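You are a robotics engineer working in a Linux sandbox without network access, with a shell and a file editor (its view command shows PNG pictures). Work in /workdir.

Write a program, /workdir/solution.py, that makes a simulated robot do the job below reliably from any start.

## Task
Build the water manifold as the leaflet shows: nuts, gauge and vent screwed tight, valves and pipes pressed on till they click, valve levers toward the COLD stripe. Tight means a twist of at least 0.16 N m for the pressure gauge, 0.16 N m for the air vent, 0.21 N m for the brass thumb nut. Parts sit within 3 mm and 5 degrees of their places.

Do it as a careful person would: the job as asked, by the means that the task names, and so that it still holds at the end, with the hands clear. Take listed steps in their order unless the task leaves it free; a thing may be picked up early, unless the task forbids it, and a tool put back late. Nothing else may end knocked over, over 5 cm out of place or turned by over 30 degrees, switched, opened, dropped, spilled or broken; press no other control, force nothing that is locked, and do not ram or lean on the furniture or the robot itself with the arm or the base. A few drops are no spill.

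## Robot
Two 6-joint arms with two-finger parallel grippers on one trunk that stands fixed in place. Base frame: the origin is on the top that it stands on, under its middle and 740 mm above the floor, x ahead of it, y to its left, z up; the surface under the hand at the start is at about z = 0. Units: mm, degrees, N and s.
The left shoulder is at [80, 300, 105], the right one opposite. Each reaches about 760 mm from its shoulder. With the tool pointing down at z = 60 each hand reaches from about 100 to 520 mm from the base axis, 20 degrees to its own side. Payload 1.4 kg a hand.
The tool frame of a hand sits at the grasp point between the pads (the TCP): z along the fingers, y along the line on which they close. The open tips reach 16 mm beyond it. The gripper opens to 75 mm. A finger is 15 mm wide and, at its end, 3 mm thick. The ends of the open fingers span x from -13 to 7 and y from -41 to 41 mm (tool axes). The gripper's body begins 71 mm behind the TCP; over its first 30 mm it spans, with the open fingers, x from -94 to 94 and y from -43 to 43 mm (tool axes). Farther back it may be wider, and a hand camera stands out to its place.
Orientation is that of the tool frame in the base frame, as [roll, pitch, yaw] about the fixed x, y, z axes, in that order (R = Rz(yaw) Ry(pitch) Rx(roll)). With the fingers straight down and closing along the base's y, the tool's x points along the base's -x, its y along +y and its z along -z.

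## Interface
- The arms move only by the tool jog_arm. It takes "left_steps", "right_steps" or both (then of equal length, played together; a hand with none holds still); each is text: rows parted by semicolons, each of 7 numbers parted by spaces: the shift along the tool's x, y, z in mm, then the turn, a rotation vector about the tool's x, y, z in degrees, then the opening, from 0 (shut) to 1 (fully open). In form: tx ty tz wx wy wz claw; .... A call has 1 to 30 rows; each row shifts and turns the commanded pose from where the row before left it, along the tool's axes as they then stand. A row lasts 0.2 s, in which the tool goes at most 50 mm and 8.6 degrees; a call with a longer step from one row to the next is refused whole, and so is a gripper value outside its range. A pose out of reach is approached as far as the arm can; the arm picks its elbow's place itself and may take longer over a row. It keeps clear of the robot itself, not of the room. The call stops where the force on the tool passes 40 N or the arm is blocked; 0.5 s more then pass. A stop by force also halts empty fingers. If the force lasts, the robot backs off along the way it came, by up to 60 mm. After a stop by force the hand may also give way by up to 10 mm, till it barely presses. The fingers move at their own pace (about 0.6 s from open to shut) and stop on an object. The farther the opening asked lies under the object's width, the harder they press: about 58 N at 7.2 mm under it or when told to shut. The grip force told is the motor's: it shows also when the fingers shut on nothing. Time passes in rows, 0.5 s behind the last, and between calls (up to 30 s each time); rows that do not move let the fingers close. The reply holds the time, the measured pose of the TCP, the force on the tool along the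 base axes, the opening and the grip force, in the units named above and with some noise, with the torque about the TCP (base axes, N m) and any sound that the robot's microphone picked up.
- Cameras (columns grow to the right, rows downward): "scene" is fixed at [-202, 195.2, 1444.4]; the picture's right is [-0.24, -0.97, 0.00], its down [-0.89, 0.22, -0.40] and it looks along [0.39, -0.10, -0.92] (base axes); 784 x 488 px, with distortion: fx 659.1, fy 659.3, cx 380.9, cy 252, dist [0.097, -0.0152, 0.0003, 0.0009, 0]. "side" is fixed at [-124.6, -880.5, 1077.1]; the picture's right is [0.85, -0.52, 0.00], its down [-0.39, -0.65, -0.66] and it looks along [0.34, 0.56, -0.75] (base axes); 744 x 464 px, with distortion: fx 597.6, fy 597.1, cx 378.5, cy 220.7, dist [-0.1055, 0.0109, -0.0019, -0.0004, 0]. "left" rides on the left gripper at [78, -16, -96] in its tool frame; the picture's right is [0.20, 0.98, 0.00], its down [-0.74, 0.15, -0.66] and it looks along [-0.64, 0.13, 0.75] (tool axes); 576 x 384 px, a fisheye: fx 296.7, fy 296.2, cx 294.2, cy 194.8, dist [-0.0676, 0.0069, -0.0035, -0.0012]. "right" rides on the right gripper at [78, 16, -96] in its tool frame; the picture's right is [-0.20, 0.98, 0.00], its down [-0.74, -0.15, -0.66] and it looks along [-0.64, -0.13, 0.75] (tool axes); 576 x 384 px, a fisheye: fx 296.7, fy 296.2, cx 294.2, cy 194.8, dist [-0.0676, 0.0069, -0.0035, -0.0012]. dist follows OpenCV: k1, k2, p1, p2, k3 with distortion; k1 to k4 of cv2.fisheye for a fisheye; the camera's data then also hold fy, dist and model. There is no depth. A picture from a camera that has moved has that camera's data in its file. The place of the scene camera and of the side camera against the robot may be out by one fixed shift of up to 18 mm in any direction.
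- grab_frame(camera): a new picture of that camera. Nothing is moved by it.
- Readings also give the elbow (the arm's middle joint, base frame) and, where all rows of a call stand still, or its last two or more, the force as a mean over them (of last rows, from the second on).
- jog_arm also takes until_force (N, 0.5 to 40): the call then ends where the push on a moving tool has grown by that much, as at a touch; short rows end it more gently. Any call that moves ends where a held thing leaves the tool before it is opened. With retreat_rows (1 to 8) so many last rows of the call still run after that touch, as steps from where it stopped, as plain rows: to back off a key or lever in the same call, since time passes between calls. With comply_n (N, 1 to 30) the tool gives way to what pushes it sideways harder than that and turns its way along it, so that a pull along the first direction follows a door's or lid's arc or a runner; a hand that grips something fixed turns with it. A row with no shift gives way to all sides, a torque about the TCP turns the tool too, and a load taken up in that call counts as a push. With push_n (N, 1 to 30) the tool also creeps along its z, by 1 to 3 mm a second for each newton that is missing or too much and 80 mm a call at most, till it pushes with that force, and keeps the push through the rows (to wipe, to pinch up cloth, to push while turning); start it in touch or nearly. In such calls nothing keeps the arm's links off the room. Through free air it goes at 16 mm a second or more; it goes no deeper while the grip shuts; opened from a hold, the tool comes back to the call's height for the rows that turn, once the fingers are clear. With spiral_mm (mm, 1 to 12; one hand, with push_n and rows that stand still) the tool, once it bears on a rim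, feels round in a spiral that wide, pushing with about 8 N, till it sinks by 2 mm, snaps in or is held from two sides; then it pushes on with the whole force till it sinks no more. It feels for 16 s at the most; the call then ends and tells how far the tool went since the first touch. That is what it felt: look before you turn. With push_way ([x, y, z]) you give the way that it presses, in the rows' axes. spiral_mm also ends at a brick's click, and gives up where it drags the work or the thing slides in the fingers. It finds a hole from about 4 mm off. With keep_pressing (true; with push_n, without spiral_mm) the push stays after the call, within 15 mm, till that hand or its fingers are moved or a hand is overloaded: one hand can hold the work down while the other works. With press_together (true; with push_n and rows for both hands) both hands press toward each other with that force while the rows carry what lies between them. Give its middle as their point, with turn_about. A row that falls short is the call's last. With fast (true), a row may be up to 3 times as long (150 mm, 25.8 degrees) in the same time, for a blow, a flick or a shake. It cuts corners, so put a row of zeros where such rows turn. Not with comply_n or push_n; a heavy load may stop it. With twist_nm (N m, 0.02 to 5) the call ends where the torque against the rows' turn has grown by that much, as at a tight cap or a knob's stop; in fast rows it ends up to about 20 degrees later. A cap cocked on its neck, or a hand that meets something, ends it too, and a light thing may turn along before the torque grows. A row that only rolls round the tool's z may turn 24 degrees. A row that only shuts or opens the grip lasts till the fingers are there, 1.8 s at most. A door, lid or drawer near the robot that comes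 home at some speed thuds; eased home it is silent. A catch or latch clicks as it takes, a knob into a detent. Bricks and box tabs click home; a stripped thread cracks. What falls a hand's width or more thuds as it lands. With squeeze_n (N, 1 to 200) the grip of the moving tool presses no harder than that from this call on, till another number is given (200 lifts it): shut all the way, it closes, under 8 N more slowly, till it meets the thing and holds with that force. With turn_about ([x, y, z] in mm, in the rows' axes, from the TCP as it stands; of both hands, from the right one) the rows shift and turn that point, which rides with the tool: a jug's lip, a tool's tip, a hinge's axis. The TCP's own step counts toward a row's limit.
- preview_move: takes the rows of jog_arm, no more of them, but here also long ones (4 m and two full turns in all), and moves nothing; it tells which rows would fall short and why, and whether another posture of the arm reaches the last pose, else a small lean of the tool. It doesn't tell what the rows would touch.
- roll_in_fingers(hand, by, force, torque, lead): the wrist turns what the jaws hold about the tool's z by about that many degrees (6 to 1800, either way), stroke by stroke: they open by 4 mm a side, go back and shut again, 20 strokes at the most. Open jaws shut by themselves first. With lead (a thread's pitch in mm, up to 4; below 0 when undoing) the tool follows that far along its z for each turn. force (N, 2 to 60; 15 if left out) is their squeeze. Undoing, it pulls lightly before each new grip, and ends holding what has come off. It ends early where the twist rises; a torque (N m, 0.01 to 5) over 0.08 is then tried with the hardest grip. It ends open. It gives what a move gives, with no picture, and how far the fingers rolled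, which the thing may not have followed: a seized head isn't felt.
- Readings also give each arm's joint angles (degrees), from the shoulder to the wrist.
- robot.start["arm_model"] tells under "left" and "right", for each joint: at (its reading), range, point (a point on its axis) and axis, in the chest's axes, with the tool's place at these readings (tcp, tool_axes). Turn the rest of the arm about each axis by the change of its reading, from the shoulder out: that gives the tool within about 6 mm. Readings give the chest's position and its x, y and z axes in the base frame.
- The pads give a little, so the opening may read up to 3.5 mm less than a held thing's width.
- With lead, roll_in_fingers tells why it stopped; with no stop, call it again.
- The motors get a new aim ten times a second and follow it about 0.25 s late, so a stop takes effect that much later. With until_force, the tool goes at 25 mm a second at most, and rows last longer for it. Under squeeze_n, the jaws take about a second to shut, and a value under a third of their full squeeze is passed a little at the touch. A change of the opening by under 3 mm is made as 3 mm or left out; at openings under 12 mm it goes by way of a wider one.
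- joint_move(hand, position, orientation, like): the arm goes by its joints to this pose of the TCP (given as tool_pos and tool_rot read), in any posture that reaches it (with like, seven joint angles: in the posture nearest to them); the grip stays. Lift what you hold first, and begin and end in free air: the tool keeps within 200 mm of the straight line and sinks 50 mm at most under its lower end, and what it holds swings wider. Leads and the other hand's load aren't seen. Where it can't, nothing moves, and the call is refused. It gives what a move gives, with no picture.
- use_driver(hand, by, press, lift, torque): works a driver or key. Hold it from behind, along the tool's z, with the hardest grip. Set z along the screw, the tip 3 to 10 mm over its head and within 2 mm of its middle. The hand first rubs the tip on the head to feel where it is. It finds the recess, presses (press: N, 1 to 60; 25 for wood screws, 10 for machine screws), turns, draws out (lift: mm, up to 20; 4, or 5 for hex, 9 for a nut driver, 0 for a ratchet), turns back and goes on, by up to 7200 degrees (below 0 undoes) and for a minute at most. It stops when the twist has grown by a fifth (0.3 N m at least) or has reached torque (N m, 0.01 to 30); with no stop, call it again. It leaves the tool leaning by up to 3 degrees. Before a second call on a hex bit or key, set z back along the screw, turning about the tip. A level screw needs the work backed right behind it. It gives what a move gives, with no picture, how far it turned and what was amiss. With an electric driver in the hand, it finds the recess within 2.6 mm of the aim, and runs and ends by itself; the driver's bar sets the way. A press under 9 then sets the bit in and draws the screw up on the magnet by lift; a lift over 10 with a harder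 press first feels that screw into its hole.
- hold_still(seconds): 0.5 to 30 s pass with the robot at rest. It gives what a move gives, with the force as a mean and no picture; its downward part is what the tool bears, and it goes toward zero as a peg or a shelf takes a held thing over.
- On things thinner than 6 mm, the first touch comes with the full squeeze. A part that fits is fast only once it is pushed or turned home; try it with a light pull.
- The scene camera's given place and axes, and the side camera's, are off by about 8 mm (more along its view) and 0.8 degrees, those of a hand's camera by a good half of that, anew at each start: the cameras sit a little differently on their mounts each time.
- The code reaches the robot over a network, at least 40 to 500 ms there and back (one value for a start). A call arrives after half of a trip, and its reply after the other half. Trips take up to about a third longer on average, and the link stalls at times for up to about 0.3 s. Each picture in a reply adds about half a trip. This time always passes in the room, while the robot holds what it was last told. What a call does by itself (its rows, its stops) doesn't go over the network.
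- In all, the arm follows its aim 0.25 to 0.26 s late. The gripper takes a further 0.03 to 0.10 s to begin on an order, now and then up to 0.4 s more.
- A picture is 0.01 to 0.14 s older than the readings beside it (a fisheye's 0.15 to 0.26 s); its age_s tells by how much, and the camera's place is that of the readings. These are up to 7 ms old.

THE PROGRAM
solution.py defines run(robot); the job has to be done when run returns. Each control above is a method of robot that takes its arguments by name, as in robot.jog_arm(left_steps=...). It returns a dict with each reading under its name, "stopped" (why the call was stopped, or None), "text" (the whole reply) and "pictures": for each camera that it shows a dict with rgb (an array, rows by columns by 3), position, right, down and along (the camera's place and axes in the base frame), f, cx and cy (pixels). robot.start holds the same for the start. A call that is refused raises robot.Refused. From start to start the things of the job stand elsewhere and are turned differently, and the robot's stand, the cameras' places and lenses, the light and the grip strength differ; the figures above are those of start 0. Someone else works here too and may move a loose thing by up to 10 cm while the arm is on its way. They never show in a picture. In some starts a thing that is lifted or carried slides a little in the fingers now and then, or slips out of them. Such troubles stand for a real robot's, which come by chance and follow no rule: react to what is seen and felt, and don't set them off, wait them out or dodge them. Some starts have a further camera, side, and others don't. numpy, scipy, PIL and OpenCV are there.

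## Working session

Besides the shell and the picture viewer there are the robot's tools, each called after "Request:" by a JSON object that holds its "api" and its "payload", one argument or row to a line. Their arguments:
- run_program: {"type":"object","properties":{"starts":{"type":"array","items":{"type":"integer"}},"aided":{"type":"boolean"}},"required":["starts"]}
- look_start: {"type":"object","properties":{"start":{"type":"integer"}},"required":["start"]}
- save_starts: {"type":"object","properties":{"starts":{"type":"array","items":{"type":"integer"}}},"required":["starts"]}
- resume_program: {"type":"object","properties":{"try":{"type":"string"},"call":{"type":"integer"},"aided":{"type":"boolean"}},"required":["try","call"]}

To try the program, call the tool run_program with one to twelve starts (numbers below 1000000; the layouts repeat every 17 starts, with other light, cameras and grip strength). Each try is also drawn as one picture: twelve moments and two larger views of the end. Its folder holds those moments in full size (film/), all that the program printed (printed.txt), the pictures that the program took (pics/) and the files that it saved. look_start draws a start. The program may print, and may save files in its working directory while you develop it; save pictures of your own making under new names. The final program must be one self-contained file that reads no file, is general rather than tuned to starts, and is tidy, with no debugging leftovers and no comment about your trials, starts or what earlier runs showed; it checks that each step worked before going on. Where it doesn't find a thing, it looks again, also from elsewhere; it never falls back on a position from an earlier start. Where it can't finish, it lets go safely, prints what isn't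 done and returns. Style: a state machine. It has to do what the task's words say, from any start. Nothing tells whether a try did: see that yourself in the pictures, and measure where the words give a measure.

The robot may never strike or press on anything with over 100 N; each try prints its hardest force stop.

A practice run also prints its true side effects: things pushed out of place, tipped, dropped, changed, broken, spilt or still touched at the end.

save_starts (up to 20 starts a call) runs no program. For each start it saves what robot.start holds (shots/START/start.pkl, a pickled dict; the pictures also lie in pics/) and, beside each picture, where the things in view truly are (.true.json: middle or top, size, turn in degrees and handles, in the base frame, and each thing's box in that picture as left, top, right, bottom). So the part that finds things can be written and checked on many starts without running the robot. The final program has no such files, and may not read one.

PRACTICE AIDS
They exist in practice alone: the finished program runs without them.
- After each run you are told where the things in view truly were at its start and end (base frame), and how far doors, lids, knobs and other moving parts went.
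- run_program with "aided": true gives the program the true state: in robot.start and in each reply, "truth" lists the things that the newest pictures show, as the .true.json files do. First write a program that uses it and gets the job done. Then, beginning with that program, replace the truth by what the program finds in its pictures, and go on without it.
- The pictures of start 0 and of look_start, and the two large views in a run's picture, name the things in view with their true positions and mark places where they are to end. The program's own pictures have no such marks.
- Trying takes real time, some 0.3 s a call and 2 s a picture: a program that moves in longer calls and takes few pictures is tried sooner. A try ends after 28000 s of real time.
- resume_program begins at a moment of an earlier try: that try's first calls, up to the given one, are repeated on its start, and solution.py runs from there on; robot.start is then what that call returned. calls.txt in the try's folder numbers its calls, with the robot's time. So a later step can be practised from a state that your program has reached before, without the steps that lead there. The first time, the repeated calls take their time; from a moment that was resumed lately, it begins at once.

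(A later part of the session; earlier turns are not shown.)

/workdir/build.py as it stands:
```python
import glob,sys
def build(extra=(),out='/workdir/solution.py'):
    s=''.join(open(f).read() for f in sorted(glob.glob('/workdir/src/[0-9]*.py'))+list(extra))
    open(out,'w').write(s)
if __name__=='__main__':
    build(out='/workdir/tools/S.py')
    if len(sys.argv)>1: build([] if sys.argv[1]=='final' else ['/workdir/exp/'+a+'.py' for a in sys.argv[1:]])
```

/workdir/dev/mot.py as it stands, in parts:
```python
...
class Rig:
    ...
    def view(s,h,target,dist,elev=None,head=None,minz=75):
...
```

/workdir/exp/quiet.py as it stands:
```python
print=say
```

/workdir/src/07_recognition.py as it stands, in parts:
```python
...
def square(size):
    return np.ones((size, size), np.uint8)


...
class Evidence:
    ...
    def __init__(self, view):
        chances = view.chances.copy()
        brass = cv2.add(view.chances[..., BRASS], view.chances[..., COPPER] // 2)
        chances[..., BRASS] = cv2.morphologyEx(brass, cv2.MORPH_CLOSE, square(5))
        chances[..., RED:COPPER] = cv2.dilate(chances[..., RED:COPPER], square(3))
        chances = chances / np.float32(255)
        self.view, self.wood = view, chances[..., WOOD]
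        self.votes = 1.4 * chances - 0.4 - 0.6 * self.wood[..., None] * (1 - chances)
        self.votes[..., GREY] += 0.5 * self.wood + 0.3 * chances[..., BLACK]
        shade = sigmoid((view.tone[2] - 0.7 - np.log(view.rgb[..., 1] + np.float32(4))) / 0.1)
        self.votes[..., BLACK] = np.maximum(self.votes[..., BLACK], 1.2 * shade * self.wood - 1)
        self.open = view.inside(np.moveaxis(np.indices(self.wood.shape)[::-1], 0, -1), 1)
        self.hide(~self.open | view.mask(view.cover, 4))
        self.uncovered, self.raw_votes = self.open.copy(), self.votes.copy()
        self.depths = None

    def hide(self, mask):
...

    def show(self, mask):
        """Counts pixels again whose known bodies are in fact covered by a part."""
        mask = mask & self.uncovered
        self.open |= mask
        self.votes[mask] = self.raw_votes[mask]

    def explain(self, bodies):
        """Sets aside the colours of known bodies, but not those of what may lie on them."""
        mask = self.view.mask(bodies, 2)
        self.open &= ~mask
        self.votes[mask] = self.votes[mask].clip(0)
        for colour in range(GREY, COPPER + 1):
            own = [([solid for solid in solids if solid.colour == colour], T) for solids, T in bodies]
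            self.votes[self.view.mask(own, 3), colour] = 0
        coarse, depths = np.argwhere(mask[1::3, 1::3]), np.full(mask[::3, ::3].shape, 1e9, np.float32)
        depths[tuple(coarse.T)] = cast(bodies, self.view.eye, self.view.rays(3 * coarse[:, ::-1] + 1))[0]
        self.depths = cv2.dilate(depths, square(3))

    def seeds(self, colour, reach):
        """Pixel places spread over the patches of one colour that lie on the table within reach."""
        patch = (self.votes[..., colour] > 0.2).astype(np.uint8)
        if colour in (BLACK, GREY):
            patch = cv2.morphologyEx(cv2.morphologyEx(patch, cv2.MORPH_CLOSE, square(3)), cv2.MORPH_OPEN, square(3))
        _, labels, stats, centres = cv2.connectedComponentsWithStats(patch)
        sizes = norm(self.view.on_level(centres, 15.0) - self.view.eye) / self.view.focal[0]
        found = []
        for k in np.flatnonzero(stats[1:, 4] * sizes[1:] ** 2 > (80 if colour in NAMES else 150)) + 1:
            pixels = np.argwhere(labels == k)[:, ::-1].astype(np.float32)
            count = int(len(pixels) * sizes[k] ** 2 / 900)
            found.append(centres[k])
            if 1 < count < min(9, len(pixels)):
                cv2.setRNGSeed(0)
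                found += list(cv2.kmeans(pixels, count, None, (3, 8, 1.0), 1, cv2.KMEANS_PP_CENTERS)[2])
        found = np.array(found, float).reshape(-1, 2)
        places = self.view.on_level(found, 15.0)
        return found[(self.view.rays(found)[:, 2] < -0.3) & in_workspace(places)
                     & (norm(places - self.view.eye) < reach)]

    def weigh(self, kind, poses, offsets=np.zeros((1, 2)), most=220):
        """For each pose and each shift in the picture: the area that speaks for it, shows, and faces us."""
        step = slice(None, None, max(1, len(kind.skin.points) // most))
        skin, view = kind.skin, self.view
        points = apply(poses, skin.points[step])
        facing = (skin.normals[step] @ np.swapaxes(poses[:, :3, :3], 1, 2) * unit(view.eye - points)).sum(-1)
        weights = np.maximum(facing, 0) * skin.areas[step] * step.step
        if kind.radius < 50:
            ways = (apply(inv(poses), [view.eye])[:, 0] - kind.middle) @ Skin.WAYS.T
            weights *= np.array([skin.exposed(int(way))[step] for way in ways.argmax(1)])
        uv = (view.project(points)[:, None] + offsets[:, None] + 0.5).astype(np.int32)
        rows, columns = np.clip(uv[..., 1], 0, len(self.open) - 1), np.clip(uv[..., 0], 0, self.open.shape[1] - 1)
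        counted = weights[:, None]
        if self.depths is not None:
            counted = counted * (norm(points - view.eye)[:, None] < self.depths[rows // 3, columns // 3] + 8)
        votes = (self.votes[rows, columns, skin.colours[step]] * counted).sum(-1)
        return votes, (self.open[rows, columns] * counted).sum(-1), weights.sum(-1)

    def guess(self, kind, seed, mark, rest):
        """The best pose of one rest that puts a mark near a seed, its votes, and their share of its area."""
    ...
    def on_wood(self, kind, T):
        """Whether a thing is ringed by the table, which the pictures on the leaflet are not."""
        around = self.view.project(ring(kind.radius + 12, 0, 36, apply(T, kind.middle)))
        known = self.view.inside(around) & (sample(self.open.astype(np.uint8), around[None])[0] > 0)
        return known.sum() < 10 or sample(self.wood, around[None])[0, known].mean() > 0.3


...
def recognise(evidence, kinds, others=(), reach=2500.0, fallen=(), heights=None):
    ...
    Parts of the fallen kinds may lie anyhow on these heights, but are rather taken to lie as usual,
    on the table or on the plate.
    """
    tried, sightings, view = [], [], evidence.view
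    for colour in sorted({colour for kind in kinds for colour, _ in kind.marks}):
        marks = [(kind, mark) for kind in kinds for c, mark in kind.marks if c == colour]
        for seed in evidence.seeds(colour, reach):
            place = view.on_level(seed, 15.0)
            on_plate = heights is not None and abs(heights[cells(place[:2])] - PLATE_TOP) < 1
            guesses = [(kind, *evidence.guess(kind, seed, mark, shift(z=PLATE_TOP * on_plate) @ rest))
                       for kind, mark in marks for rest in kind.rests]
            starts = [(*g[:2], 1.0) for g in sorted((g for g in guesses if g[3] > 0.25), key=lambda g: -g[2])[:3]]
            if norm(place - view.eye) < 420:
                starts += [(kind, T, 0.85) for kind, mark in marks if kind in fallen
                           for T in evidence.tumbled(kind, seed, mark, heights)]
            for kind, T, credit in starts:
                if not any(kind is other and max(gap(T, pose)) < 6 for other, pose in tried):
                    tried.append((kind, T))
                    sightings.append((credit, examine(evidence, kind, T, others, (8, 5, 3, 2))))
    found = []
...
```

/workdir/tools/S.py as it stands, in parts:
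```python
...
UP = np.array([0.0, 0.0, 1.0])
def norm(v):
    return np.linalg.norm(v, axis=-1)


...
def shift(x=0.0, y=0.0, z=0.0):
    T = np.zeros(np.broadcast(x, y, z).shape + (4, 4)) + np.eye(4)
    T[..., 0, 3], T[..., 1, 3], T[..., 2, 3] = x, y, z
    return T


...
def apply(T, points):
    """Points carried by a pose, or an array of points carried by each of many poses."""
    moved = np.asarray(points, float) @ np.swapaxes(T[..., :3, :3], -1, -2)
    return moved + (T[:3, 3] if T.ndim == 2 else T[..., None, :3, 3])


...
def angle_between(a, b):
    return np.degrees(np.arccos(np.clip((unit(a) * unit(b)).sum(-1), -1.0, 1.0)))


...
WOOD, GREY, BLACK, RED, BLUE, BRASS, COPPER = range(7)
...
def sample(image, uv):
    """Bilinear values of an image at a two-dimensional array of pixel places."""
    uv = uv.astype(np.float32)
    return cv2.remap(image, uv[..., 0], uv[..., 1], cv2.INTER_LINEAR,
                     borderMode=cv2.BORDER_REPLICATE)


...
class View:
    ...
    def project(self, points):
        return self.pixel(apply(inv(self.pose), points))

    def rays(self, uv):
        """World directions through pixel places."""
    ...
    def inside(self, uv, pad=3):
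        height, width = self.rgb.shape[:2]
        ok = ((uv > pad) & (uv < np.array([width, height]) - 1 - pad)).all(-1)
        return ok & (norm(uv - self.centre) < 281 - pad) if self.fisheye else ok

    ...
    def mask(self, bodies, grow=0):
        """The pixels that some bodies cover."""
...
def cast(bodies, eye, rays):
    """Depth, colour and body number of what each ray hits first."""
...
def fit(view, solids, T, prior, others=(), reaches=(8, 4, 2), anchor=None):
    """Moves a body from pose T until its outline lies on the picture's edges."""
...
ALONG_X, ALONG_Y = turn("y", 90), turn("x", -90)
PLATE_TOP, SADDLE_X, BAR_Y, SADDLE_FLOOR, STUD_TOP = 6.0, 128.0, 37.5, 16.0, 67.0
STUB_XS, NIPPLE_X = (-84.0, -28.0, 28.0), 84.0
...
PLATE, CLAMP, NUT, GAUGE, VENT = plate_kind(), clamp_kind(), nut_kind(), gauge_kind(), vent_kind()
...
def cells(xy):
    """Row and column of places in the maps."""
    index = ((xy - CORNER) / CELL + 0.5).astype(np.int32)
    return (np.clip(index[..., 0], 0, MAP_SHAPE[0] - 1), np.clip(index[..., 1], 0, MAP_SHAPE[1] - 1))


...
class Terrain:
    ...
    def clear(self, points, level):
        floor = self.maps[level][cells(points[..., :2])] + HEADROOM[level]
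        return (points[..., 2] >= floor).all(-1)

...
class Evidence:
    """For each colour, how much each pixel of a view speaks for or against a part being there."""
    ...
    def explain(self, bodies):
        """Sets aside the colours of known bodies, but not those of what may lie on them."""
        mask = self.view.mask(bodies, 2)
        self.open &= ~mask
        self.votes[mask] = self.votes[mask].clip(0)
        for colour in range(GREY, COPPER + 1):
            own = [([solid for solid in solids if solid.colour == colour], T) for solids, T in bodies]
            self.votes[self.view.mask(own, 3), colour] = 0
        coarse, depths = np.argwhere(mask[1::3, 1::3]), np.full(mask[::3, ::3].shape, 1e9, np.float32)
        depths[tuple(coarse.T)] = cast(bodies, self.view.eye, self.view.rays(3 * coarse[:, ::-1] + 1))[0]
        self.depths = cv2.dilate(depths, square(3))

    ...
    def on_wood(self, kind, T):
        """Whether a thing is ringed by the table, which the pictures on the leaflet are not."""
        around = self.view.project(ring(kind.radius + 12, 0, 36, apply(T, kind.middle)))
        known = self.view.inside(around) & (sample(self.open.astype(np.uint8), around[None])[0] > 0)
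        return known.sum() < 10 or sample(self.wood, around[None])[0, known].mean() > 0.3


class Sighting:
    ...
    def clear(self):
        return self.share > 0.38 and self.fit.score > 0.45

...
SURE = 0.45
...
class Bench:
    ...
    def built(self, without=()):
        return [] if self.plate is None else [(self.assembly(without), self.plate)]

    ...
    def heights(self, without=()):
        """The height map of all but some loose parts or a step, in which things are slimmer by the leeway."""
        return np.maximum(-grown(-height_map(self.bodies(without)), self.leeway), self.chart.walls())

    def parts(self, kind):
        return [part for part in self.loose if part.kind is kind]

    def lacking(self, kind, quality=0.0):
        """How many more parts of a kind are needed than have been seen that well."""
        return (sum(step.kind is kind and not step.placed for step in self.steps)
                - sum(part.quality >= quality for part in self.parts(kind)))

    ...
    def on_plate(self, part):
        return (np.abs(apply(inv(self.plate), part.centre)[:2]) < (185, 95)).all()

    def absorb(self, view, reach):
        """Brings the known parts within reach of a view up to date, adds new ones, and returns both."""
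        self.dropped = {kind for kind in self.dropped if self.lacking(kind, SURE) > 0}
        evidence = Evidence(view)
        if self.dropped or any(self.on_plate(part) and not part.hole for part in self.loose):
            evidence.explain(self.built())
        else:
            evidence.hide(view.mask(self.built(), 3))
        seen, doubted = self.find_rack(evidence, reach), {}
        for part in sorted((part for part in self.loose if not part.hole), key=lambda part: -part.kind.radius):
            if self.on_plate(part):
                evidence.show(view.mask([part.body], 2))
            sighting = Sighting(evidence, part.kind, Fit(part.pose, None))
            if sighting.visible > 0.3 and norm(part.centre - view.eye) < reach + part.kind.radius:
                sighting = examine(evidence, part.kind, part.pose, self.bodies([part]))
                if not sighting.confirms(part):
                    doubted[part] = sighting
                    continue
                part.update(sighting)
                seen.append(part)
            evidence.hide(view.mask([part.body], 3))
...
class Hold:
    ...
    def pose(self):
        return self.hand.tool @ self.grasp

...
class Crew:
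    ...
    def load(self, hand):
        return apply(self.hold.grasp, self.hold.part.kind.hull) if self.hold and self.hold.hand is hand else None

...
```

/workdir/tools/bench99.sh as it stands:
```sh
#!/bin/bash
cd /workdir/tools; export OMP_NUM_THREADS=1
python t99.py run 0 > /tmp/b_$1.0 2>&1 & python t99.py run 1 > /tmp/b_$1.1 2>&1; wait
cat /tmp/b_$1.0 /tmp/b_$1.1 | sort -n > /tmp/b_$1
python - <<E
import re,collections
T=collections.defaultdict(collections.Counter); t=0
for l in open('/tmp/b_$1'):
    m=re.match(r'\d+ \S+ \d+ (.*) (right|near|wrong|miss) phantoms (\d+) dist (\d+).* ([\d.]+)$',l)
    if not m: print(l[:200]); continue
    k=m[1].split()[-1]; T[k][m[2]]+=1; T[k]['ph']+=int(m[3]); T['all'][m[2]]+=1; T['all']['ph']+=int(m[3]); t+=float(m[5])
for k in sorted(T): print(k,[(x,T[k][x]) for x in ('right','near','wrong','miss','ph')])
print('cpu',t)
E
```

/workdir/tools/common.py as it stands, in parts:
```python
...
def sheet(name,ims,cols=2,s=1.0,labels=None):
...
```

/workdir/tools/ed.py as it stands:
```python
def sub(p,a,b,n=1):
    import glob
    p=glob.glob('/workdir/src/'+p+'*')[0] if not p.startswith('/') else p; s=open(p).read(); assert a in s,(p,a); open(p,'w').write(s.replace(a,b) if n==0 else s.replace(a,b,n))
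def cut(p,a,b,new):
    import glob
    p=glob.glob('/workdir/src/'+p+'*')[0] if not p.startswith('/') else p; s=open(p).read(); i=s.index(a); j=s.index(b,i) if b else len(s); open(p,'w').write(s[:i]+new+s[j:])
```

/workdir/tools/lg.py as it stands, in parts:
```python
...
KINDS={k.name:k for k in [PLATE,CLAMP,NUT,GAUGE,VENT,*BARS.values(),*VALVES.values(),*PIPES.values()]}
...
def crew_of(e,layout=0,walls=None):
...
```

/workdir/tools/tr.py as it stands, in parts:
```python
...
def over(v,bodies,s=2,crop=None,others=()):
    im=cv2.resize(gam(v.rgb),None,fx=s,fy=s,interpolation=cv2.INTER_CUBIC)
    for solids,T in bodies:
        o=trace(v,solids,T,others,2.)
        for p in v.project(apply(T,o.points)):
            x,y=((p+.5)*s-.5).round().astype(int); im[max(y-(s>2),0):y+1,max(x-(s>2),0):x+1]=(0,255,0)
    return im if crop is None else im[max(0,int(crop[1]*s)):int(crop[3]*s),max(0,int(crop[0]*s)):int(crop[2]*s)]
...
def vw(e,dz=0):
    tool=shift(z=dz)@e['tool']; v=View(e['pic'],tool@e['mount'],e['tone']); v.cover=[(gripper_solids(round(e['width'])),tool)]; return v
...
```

View /workdir/v/a.png

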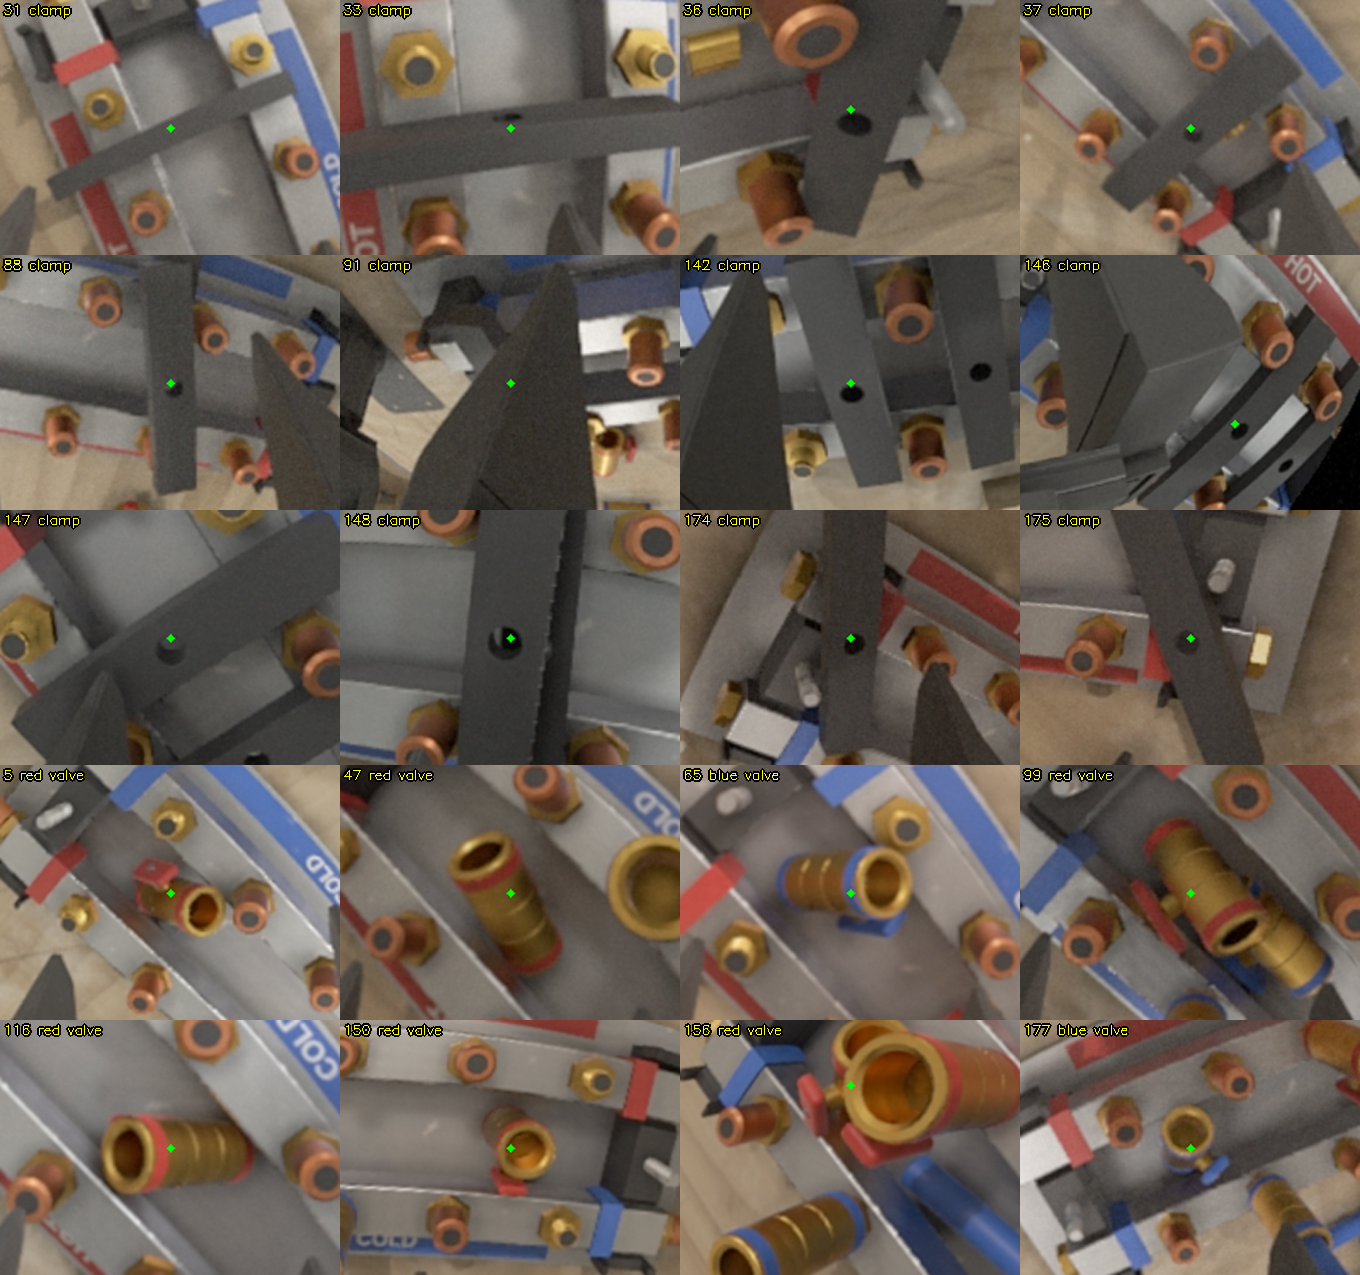

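```bash
cd /workdir/tools; cat > t101.py <<'EOF'
from lg import *
import S
out=pickle.load(open('onplate.pkl','rb'))
ex=S.examine; LOG=[]
def examine(ev,kind,T,*a,**k):
    s=ex(ev,kind,T,*a,**k); LOG.append((s,T,ev)); return s
S.examine=examine
ims=[];lab=[]
for j in map(int,sys.argv[1:]):
    run,e,name,c,key=out[j]; C=crew_of(e,int(run[-3:])); B=C.bench; k=KINDS[name]; B.loose=[p for p in B.loose if p.hole or not B.on_plate(p)]
    while B.lacking(k,SURE)<1 and B.parts(k): B.loose.remove(min(B.parts(k),key=lambda p:p.quality))
    B.dropped={k}; v=vw(e); LOG.clear(); B.absorb(v,520); print('==',j,name,c.round())
    near=[x for x in LOG if norm(v.project(x[0].centre)-v.project(c))<60]
    for s,T,ev in sorted(near,key=lambda x:-x[0].worth)[:5]: print('  ',s.kind.name,'start',(apply(T,s.kind.middle)-c).round(),'end',(s.centre-c).round(),'tilt',round(angle_between(s.pose[:3,2],UP)),f'sup {s.support:.0f} vis {s.visible:.2f} sh {s.share:.2f} fit {s.fit.score:.2f} n {s.fit.count} wood',ev.on_wood(s.kind,s.pose))
    u=v.project(c); x,y=int(np.clip(u[0]-100,0,376)),int(np.clip(u[1]-75,0,234))
    ev=Evidence(v); ev.explain(B.built()); col=k.marks[0][0]
    b=[(s.kind.solids,s.pose) for s,T,_ in sorted(near,key=lambda x:-x[0].worth)[:1]]
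    ims+=[over(v,b,1)[y:y+150,x:x+200],np.dstack([((ev.votes[...,col]+1)*127).clip(0,255).astype(np.uint8)]*3)[y:y+150,x:x+200]]; lab+=[j,'']
sheet('a',ims,4,1.6,lab)
EOF
python t101.py 31 37 88 142 147 5 47 65 116 150
```

```text
== 31 clamp [308. -30.  53.]
   clamp start [ 36.   3. -18.] end [ 36.   6. -18.] tilt 171 sup 978 vis 0.10 sh 0.75 fit 0.74 n 34 wood True
   clamp start [-6.  3. -6.] end [-3.  7. -6.] tilt 17 sup 1396 vis 0.01 sh 0.98 fit 0.36 n 117 wood True
   clamp start [-5.  6.  6.] end [2. 7. 9.] tilt 144 sup 1142 vis 0.07 sh 0.79 fit 0.39 n 119 wood True
   clamp start [-6.  3. -6.] end [-2.  6. -6.] tilt 8 sup 1285 vis 0.02 sh 0.93 fit 0.36 n 117 wood True
   clamp start [ 13.  -2. -12.] end [ 20.  -3. -12.] tilt 31 sup 1148 vis 0.09 sh 1.03 fit 0.37 n 90 wood True
== 37 clamp [299.  89.  48.]
   clamp start [-5.  4. -1.] end [-0.  2. -2.] tilt 179 sup 2397 vis 0.06 sh 1.78 fit 0.60 n 83 wood True
   clamp start [-2. 11. -1.] end [-0.  2. -3.] tilt 3 sup 2372 vis 0.05 sh 1.75 fit 0.60 n 96 wood True
   clamp start [-17.   2.  -1.] end [-0.  2. -3.] tilt 1 sup 2355 vis 0.06 sh 1.75 fit 0.59 n 82 wood True
   clamp start [ 2. -1. -1.] end [-0.  2. -3.] tilt 127 sup 2400 vis 0.04 sh 1.74 fit 0.52 n 79 wood True
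   clamp start [ 2. -4.  5.] end [-2. -0.  5.] tilt 173 sup 2289 vis 0.04 sh 1.78 fit 0.53 n 101 wood True
== 88 clamp [ 336. -319.   69.]
   clamp start [ -9.  29. -34.] end [ -1.  31. -33.] tilt 33 sup 2563 vis 0.10 sh 1.82 fit 0.27 n 77 wood True
   clamp start [ -8.  26. -34.] end [ -1.  31. -33.] tilt 32 sup 2557 vis 0.09 sh 1.82 fit 0.25 n 76 wood True
   clamp start [  0.  12. -49.] end [  1.  27. -47.] tilt 16 sup 1708 vis 0.10 sh 1.36 fit 0.31 n 62 wood True
   clamp start [-11.  26. -22.] end [ -5.  20. -22.] tilt 21 sup 2373 vis 0.01 sh 1.67 fit 0.25 n 89 wood True
   clamp start [-15.  37. -22.] end [ -6.  37. -21.] tilt 132 sup 2611 vis 0.13 sh 1.79 fit 0.23 n 105 wood True
== 142 clamp [ 279. -193.   48.]
   clamp start [29. 28. 11.] end [33. 26.  9.] tilt 148 sup 2049 vis 0.04 sh 1.44 fit 0.11 n 108 wood True
   clamp start [32. 23.  5.] end [30. 23.  5.] tilt 139 sup 1963 vis 0.06 sh 1.43 fit 0.10 n 114 wood True
   clamp start [30. 24.  5.] end [27. 19.  6.] tilt 156 sup 2188 vis 0.06 sh 1.55 fit 0.09 n 125 wood True
   clamp start [34. 27. 11.] end [33. 26. 10.] tilt 155 sup 2162 vis 0.07 sh 1.55 fit 0.06 n 131 wood True
== 147 clamp [ 279. -193.   48.]
   clamp start [ 41. -13. -36.] end [ 37. -22. -36.] tilt 1 sup 2136 vis 0.00 sh 1.57 fit 0.12 n 59 wood True
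   clamp start [ 42. -14. -37.] end [ 34. -12. -37.] tilt 175 sup 2162 vis 0.00 sh 1.60 fit 0.09 n 76 wood True
   clamp start [ 30.  -8. -13.] end [ 33. -15. -13.] tilt 42 sup 2414 vis 0.00 sh 1.73 fit 0.07 n 106 wood True
   clamp start [28.  3. -7.] end [23.  0. -6.] tilt 158 sup 2130 vis 0.01 sh 1.55 fit 0.08 n 89 wood True
   clamp start [23. -6. -7.] end [28. -8. -6.] tilt 29 sup 2167 vis 0.00 sh 1.55 fit 0.06 n 115 wood True
== 5 red valve [353. -18.  36.]
   clamp start [ 39.  18. -10.] end [ 35.  18. -10.] tilt 14 sup 740 vis 0.00 sh 0.58 fit 0.25 n 26 wood True
   vent start [ -8.   2. -11.] end [ -4.   1. -11.] tilt 69 sup 764 vis 0.00 sh 1.18 fit 0.24 n 62 wood True
   red valve start [-5.  1. -6.] end [-5.  4. -5.] tilt 111 sup 939 vis 0.00 sh 1.16 fit 0.21 n 62 wood True
   clamp start [ 39.  20. -24.] end [ 40.  21. -24.] tilt 1 sup 769 vis 0.00 sh 0.55 fit 0.23 n 25 wood True
   vent start [-15.   5. -11.] end [-13.   2. -12.] tilt 106 sup 726 vis 0.00 sh 1.16 fit 0.24 n 48 wood True
== 47 red valve [320.  19.  31.]
   vent start [  1. -14. -10.] end [  3. -12. -12.] tilt 93 sup 967 vis 0.00 sh 1.55 fit 0.41 n 91 wood True
   vent start [  1. -12.  -6.] end [ 2. -8. -3.] tilt 101 sup 958 vis 0.00 sh 1.54 fit 0.40 n 93 wood True
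   red valve start [ 11.   1. -14.] end [ 10.  -5. -14.] tilt 90 sup 935 vis 0.00 sh 1.11 fit 0.30 n 88 wood True
   red valve start [ 4. -1. -6.] end [ 1. -1. -8.] tilt 119 sup 1005 vis 0.00 sh 1.26 fit 0.28 n 96 wood True
   vent start [  1. -13.  -6.] end [  1. -13.  -7.] tilt 71 sup 860 vis 0.00 sh 1.42 fit 0.28 n 69 wood True
== 65 blue valve [296.  24.  34.]
   clamp start [21.  8.  7.] end [19.  8.  7.] tilt 30 sup 838 vis 0.00 sh 0.62 fit 0.26 n 102 wood True
   vent start [ -5.   4. -13.] end [ -3.   0. -11.] tilt 89 sup 725 vis 0.00 sh 1.20 fit 0.24 n 58 wood True
   vent start [-5.  3. -9.] end [-4. -1. -9.] tilt 70 sup 713 vis 0.00 sh 1.15 fit 0.24 n 55 wood True
   blue valve start [-5.  2. -1.] end [-5.  3. -0.] tilt 118 sup 803 vis 0.00 sh 1.03 fit 0.22 n 93 wood True
   clamp start [27.  9. -8.] end [26.  8. -8.] tilt 14 sup 913 vis 0.00 sh 0.65 fit 0.19 n 72 wood True
== 116 red valve [383. 113.  31.]
   red valve start [-3.  8. -2.] end [-2.  7.  3.] tilt 42 sup 908 vis 0.00 sh 1.36 fit 0.38 n 92 wood True
   vent start [10.  2. -6.] end [ 4.  1. -5.] tilt 105 sup 882 vis 0.00 sh 1.42 fit 0.36 n 73 wood True
   red valve start [-6.  8.  1.] end [-5.  8.  4.] tilt 42 sup 906 vis 0.00 sh 1.45 fit 0.35 n 109 wood True
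   vent start [ 11.   2. -10.] end [  9.   4. -10.] tilt 90 sup 863 vis 0.00 sh 1.42 fit 0.27 n 67 wood True
   vent start [10.  1. -6.] end [ 8.  2. -7.] tilt 69 sup 805 vis 0.00 sh 1.29 fit 0.23 n 75 wood True
== 150 red valve [166.  85.  34.]
   red valve start [ 5. 10. -8.] end [  8.  12. -10.] tilt 99 sup 851 vis 0.00 sh 1.00 fit 0.22 n 59 wood True
   red valve start [  7.   9. -17.] end [ 10.  13. -17.] tilt 90 sup 789 vis 0.00 sh 0.94 fit 0.19 n 46 wood True
   red valve start [ 7.  6. -8.] end [ 5.  6. -8.] tilt 106 sup 835 vis 0.00 sh 1.00 fit 0.17 n 73 wood True
   red valve start [ 3.  9. -3.] end [ 1.  6. -4.] tilt 113 sup 809 vis 0.00 sh 1.00 fit 0.16 n 70 wood True
   vent start [-2.  7. -9.] end [-2.  7. -9.] tilt 70 sup 692 vis 0.00 sh 1.10 fit 0.17 n 53 wood True
```

```bash
cd /workdir; cat > /tmp/e1.py <<'EOF'
from ed import *
sub('07',"""        mask = self.view.mask(bodies, 2)
        self.open &= ~mask
        self.votes[mask] = self.votes[mask].clip(0)
        for colour in range(GREY, COPPER + 1):
            own = [([solid for solid in solids if solid.colour == colour], T) for solids, T in bodies]
            self.votes[self.view.mask(own, 3), colour] = 0
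""","""        mask = self.view.mask(bodies, 2)
        for colour in range(GREY, COPPER + 1):
            own = self.view.mask([([solid for solid in solids if solid.colour == colour], T) for solids, T in bodies], 3)
            self.votes[own, colour] = np.minimum(self.votes[own, colour], 0)
""")
EOF
PYTHONPATH=tools python /tmp/e1.py && python build.py && cd tools && python t101.py 31 37 88 142 147 5 47 65 116 150
```

```text
== 31 clamp [308. -30.  53.]
   clamp start [ 35.   3. -12.] end [ 35.   6. -12.] tilt 162 sup 874 vis 0.89 sh 0.40 fit 0.63 n 50 wood True
   clamp start [38.  4. -6.] end [37.  6. -6.] tilt 158 sup 805 vis 0.84 sh 0.37 fit 0.55 n 62 wood True
   clamp start [-6.  3. -6.] end [-2.  6. -6.] tilt 6 sup 1144 vis 1.00 sh 0.43 fit 0.35 n 114 wood False
   clamp start [-6.  3. -6.] end [-3.  7. -6.] tilt 24 sup 1101 vis 1.00 sh 0.38 fit 0.35 n 117 wood False
   clamp start [-6.  3. -0.] end [1. 6. 0.] tilt 10 sup 908 vis 1.00 sh 0.33 fit 0.38 n 119 wood False
== 37 clamp [299.  89.  48.]
   clamp start [-5.  4. -1.] end [-0.  2. -2.] tilt 179 sup 2392 vis 1.00 sh 0.89 fit 0.60 n 83 wood False
   clamp start [-17.   2.  -1.] end [-0.  2. -3.] tilt 1 sup 2346 vis 1.00 sh 0.87 fit 0.59 n 82 wood False
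   clamp start [ 2. -4.  5.] end [-2. -0.  5.] tilt 173 sup 2281 vis 1.00 sh 0.89 fit 0.53 n 101 wood False
   clamp start [ 2. -1. -1.] end [-0.  2. -3.] tilt 127 sup 2359 vis 1.00 sh 0.86 fit 0.52 n 79 wood False
   clamp start [ 3.  1. -1.] end [-1.  2. -2.] tilt 128 sup 2357 vis 1.00 sh 0.86 fit 0.51 n 80 wood False
== 88 clamp [ 336. -319.   69.]
   clamp start [ -9.  29. -34.] end [ -1.  31. -33.] tilt 33 sup 2562 vis 1.00 sh 0.91 fit 0.27 n 77 wood True
   clamp start [ -8.  26. -34.] end [ -1.  31. -33.] tilt 32 sup 2557 vis 0.99 sh 0.92 fit 0.25 n 76 wood False
   clamp start [  0.  12. -49.] end [  1.  27. -47.] tilt 16 sup 1682 vis 0.80 sh 0.84 fit 0.31 n 62 wood False
   clamp start [-11.  26. -22.] end [ -5.  20. -22.] tilt 21 sup 2297 vis 1.00 sh 0.81 fit 0.25 n 89 wood False
   clamp start [-12.  29. -22.] end [ -9.  33. -22.] tilt 29 sup 2161 vis 1.00 sh 0.75 fit 0.24 n 101 wood True
== 142 clamp [ 279. -193.   48.]
   clamp start [29. 28. 11.] end [33. 26.  9.] tilt 148 sup 1977 vis 0.96 sh 0.73 fit 0.11 n 108 wood True
   clamp start [32. 23.  5.] end [30. 23.  5.] tilt 139 sup 1799 vis 0.97 sh 0.67 fit 0.10 n 114 wood False
   clamp start [30. 24.  5.] end [26. 21.  6.] tilt 161 sup 2054 vis 0.94 sh 0.77 fit 0.09 n 128 wood False
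   clamp start [34. 27. 11.] end [33. 26. 10.] tilt 155 sup 2085 vis 0.97 sh 0.77 fit 0.06 n 131 wood True
== 147 clamp [ 279. -193.   48.]
   clamp start [ 42. -14. -37.] end [ 34. -12. -37.] tilt 169 sup 2101 vis 0.97 sh 0.79 fit 0.08 n 83 wood False
   clamp start [ 30.  -8. -13.] end [ 33. -15. -13.] tilt 42 sup 2381 vis 0.95 sh 0.89 fit 0.07 n 106 wood False
   clamp start [28.  3. -7.] end [23.  0. -6.] tilt 158 sup 2045 vis 0.98 sh 0.76 fit 0.08 n 89 wood False
   clamp start [ 38. -11. -36.] end [ 39. -12. -36.] tilt 0 sup 2234 vis 0.90 sh 0.89 fit 0.05 n 89 wood False
   clamp start [27. -7. -7.] end [31. -7. -6.] tilt 30 sup 2169 vis 0.91 sh 0.85 fit 0.05 n 115 wood False
== 5 red valve [353. -18.  36.]
   red valve start [ 1.  3. -6.] end [ 0.  3. -6.] tilt 136 sup 810 vis 1.00 sh 0.76 fit 0.50 n 57 wood False
   gauge start [-22.  15. -16.] end [-20.   9. -16.] tilt 89 sup 257 vis 1.00 sh 0.19 fit 0.44 n 59 wood False
   vent start [ -6.   4. -11.] end [ -4.   1. -12.] tilt 69 sup 651 vis 1.00 sh 0.50 fit 0.25 n 62 wood False
   red valve start [-6.  3. -5.] end [-1.  6. -6.] tilt 125 sup 672 vis 1.00 sh 0.41 fit 0.25 n 61 wood False
   clamp start [ 39.  20. -24.] end [ 40.  21. -24.] tilt 1 sup 739 vis 0.56 sh 0.47 fit 0.23 n 25 wood False
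== 47 red valve [320.  19.  31.]
   vent start [  1. -14. -10.] end [  3. -12. -12.] tilt 93 sup 895 vis 1.00 sh 0.72 fit 0.41 n 91 wood False
   vent start [  1. -12.  -6.] end [ 2. -8. -3.] tilt 101 sup 884 vis 1.00 sh 0.71 fit 0.40 n 93 wood False
   red valve start [ 14.   5. -14.] end [ 16.   6. -19.] tilt 97 sup 940 vis 0.87 sh 0.66 fit 0.32 n 64 wood False
   red valve start [ 4. -1. -6.] end [ 1. -1. -8.] tilt 119 sup 823 vis 1.00 sh 0.52 fit 0.28 n 96 wood False
   vent start [  1. -13.  -6.] end [  1. -13.  -7.] tilt 71 sup 769 vis 1.00 sh 0.63 fit 0.28 n 69 wood False
== 65 blue valve [296.  24.  34.]
   vent start [ -5.   4. -13.] end [ -3.   0. -11.] tilt 89 sup 591 vis 0.95 sh 0.51 fit 0.24 n 58 wood False
   vent start [-5.  3. -9.] end [-4. -1. -9.] tilt 70 sup 544 vis 0.98 sh 0.45 fit 0.24 n 55 wood False
   blue valve start [  5.   1. -17.] end [  5.   2. -19.] tilt 91 sup 711 vis 0.98 sh 0.43 fit 0.19 n 86 wood False
   clamp start [27.  5. -8.] end [30.  9. -8.] tilt 14 sup 576 vis 0.76 sh 0.27 fit 0.20 n 65 wood False
   blue valve start [ 5. -0. -8.] end [ 6. -2. -9.] tilt 80 sup 593 vis 0.97 sh 0.39 fit 0.20 n 97 wood False
== 116 red valve [383. 113.  31.]
   red valve start [-7. -2. -4.] end [-6. -3. -1.] tilt 137 sup 786 vis 1.00 sh 0.60 fit 0.41 n 88 wood False
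   red valve start [-3.  8. -2.] end [-2.  7.  3.] tilt 42 sup 768 vis 1.00 sh 0.57 fit 0.38 n 92 wood False
   vent start [10.  2. -6.] end [ 4.  1. -5.] tilt 105 sup 788 vis 1.00 sh 0.64 fit 0.36 n 73 wood False
   red valve start [-6.  8.  1.] end [-6.  7.  4.] tilt 42 sup 787 vis 1.00 sh 0.61 fit 0.35 n 109 wood False
   red valve start [-0. -2. -6.] end [-1.  6. -5.] tilt 62 sup 713 vis 0.98 sh 0.54 fit 0.34 n 78 wood False
== 150 red valve [166.  85.  34.]
   gauge start [-4. 24. -8.] end [-2. 24. -8.] tilt 91 sup 610 vis 1.00 sh 0.49 fit 0.25 n 60 wood False
   red valve start [-1. -0. 10.] end [-2. -1. 11.] tilt 59 sup 489 vis 1.00 sh 0.37 fit 0.25 n 90 wood False
   red valve start [  7.   9. -17.] end [ 10.  13. -17.] tilt 90 sup 483 vis 0.94 sh 0.31 fit 0.19 n 46 wood False
   red valve start [ 7.  6. -8.] end [ 5.  6. -8.] tilt 106 sup 516 vis 1.00 sh 0.31 fit 0.17 n 73 wood False
   vent start [-2.  7. -9.] end [-2.  7. -9.] tilt 70 sup 497 vis 1.00 sh 0.39 fit 0.17 n 53 wood False
```

View /workdir/v/a.png

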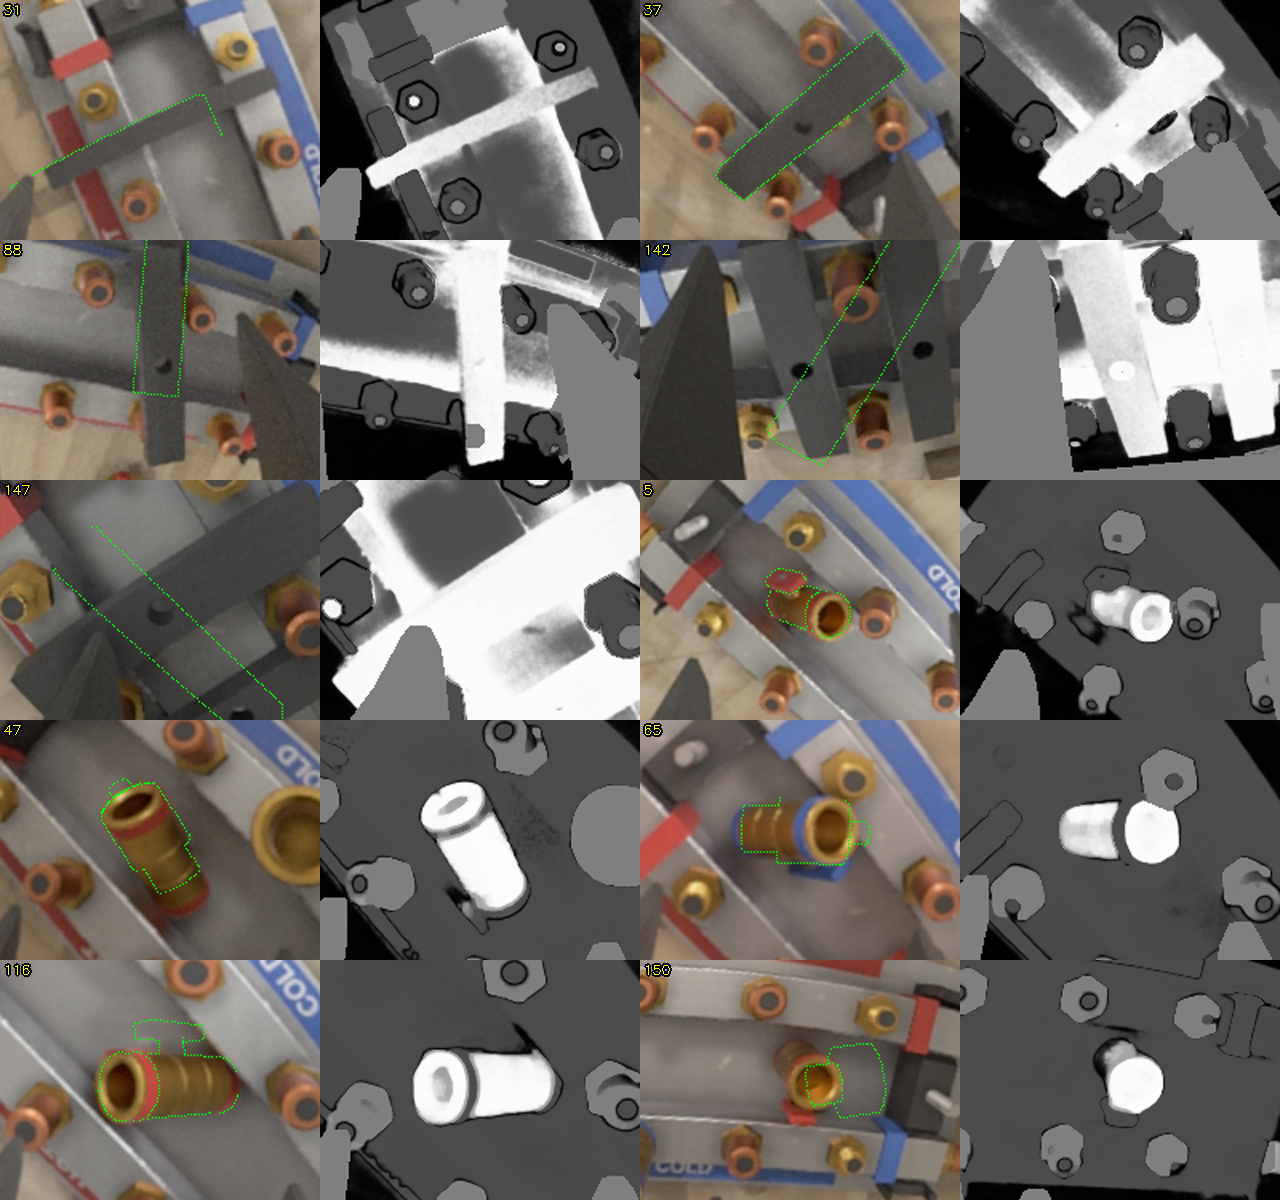

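```bash
cd /workdir; cat > /tmp/e1.py <<'EOF'
from ed import *
cut('07','    def show(self, mask):','    def seeds(self, colour, reach):','''    def explain(self, bodies):
        """Takes known bodies for a background, on and behind which parts may lie."""
        view = self.view
        mask = view.mask(bodies, 2)
        metal = (view.chances[..., GREY] / 255 + view.chances[..., BLACK] / 255) * mask * self.open
        self.votes[..., RED:] -= 0.6 * metal[..., None] * (self.votes[..., RED:] < 0)
        self.votes[..., BLACK] -= 0.6 * view.chances[..., GREY] / 255 * mask * self.open
        for colour in range(GREY, COPPER + 1):
            own = view.mask([([solid for solid in solids if solid.colour == colour], T) for solids, T in bodies], 3)
            self.votes[own, colour] = np.minimum(self.votes[own, colour], 0)
        coarse = np.argwhere(mask[1::3, 1::3])
        self.depths[tuple(coarse.T)] = cast(bodies, view.eye, view.rays(3 * coarse[:, ::-1] + 1))[0]
        self.depths, self.explained = cv2.dilate(self.depths, square(3)), mask

''')
sub('07',"""        self.uncovered, self.raw_votes = self.open.copy(), self.votes.copy()
        self.depths = None
""","""        self.explained, self.depths = None, np.full(self.open[::3, ::3].shape, 1e9, np.float32)
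""")
sub('07',"        if self.depths is not None:\n","        if self.explained is not None:\n")
sub('07',"""        known = self.view.inside(around) & (sample(self.open.astype(np.uint8), around[None])[0] > 0)
""","""        table = self.open if self.explained is None else self.open & ~self.explained
        known = self.view.inside(around) & (sample(table.astype(np.uint8), around[None])[0] > 0)
""")
sub('07',"""            on_plate = heights is not None and abs(heights[cells(place[:2])] - PLATE_TOP) < 1
            guesses = [(kind, *evidence.guess(kind, seed, mark, shift(z=PLATE_TOP * on_plate) @ rest))
                       for kind, mark in marks for rest in kind.rests]
""","""            on_plate = evidence.explained is not None and evidence.explained[int(seed[1]), int(seed[0])]
            guesses = [(kind, *evidence.guess(kind, seed, mark, shift(z=level * on_plate) @ rest))
                       for kind, mark in marks for rest in kind.rests
                       for level in ((PLATE_TOP, BAR_TOP) if kind is CLAMP and on_plate else (PLATE_TOP,))]
""")
sub('04',"PLATE_TOP, SADDLE_X, BAR_Y, SADDLE_FLOOR, STUD_TOP = 6.0, 128.0, 37.5, 16.0, 67.0","PLATE_TOP, BAR_TOP, SADDLE_X, BAR_Y, SADDLE_FLOOR, STUD_TOP = 6.0, 41.8, 128.0, 37.5, 16.0, 67.0")
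sub('08',"""            if self.on_plate(part):
                evidence.show(view.mask([part.body], 2))
""","")
EOF
cat tools/ed.py; PYTHONPATH=tools python /tmp/e1.py && python build.py && sed -n 20,62p src/07_recognition.py; cd tools && time ./bench99.sh neg
```

```text
def sub(p,a,b,n=1):
    import glob
    p=glob.glob('/workdir/src/'+p+'*')[0] if not p.startswith('/') else p; s=open(p).read(); assert a in s,(p,a); open(p,'w').write(s.replace(a,b) if n==0 else s.replace(a,b,n))
def cut(p,a,b,new):
    import glob
    p=glob.glob('/workdir/src/'+p+'*')[0] if not p.startswith('/') else p; s=open(p).read(); i=s.index(a); j=s.index(b,i) if b else len(s); open(p,'w').write(s[:i]+new+s[j:])


class Evidence:
    """For each colour, how much each pixel of a view speaks for or against a part being there."""

    def __init__(self, view):
        chances = view.chances.copy()
        brass = cv2.add(view.chances[..., BRASS], view.chances[..., COPPER] // 2)
        chances[..., BRASS] = cv2.morphologyEx(brass, cv2.MORPH_CLOSE, square(5))
        chances[..., RED:COPPER] = cv2.dilate(chances[..., RED:COPPER], square(3))
        chances = chances / np.float32(255)
        self.view, self.wood = view, chances[..., WOOD]
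        self.votes = 1.4 * chances - 0.4 - 0.6 * self.wood[..., None] * (1 - chances)
        self.votes[..., GREY] += 0.5 * self.wood + 0.3 * chances[..., BLACK]
        shade = sigmoid((view.tone[2] - 0.7 - np.log(view.rgb[..., 1] + np.float32(4))) / 0.1)
        self.votes[..., BLACK] = np.maximum(self.votes[..., BLACK], 1.2 * shade * self.wood - 1)
        self.open = view.inside(np.moveaxis(np.indices(self.wood.shape)[::-1], 0, -1), 1)
        self.hide(~self.open | view.mask(view.cover, 4))
        self.explained, self.depths = None, np.full(self.open[::3, ::3].shape, 1e9, np.float32)

    def hide(self, mask):
        self.open &= ~mask
        self.votes[mask] = 0

    def explain(self, bodies):
        """Takes known bodies for a background, on and behind which parts may lie."""
        view = self.view
        mask = view.mask(bodies, 2)
        metal = (view.chances[..., GREY] / 255 + view.chances[..., BLACK] / 255) * mask * self.open
        self.votes[..., RED:] -= 0.6 * metal[..., None] * (self.votes[..., RED:] < 0)
        self.votes[..., BLACK] -= 0.6 * view.chances[..., GREY] / 255 * mask * self.open
        for colour in range(GREY, COPPER + 1):
            own = view.mask([([solid for solid in solids if solid.colour == colour], T) for solids, T in bodies], 3)
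            self.votes[own, colour] = np.minimum(self.votes[own, colour], 0)
        coarse = np.argwhere(mask[1::3, 1::3])
        self.depths[tuple(coarse.T)] = cast(bodies, view.eye, view.rays(3 * coarse[:, ::-1] + 1))[0]
        self.depths, self.explained = cv2.dilate(self.depths, square(3)), mask

    def seeds(self, colour, reach):
        """Pixel places spread over the patches of one colour that lie on the table within reach."""
        patch = (self.votes[..., colour] > 0.2).astype(np.uint8)
        if colour in (BLACK, GREY):
            patch = cv2.morphologyEx(cv2.morphologyEx(patch, cv2.MORPH_CLOSE, square(3)), cv2.MORPH_OPEN, square(3))
all [('right', 116), ('near', 8), ('wrong', 12), ('miss', 62), ('ph', 30)]
clamp [('right', 2), ('near', 0), ('wrong', 3), ('miss', 20), ('ph', 3)]
gauge [('right', 11), ('near', 2), ('wrong', 2), ('miss', 9), ('ph', 1)]
nut [('right', 28), ('near', 0), ('wrong', 1), ('miss', 1), ('ph', 0)]
valve [('right', 58), ('near', 6), ('wrong', 6), ('miss', 32), ('ph', 26)]
vent [('right', 17), ('near', 0), ('wrong', 0), ('miss', 0), ('ph', 0)]
cpu 470.8999999999999
real	4m10.059s
user	7m38.976s
sys	0m24.378s
```

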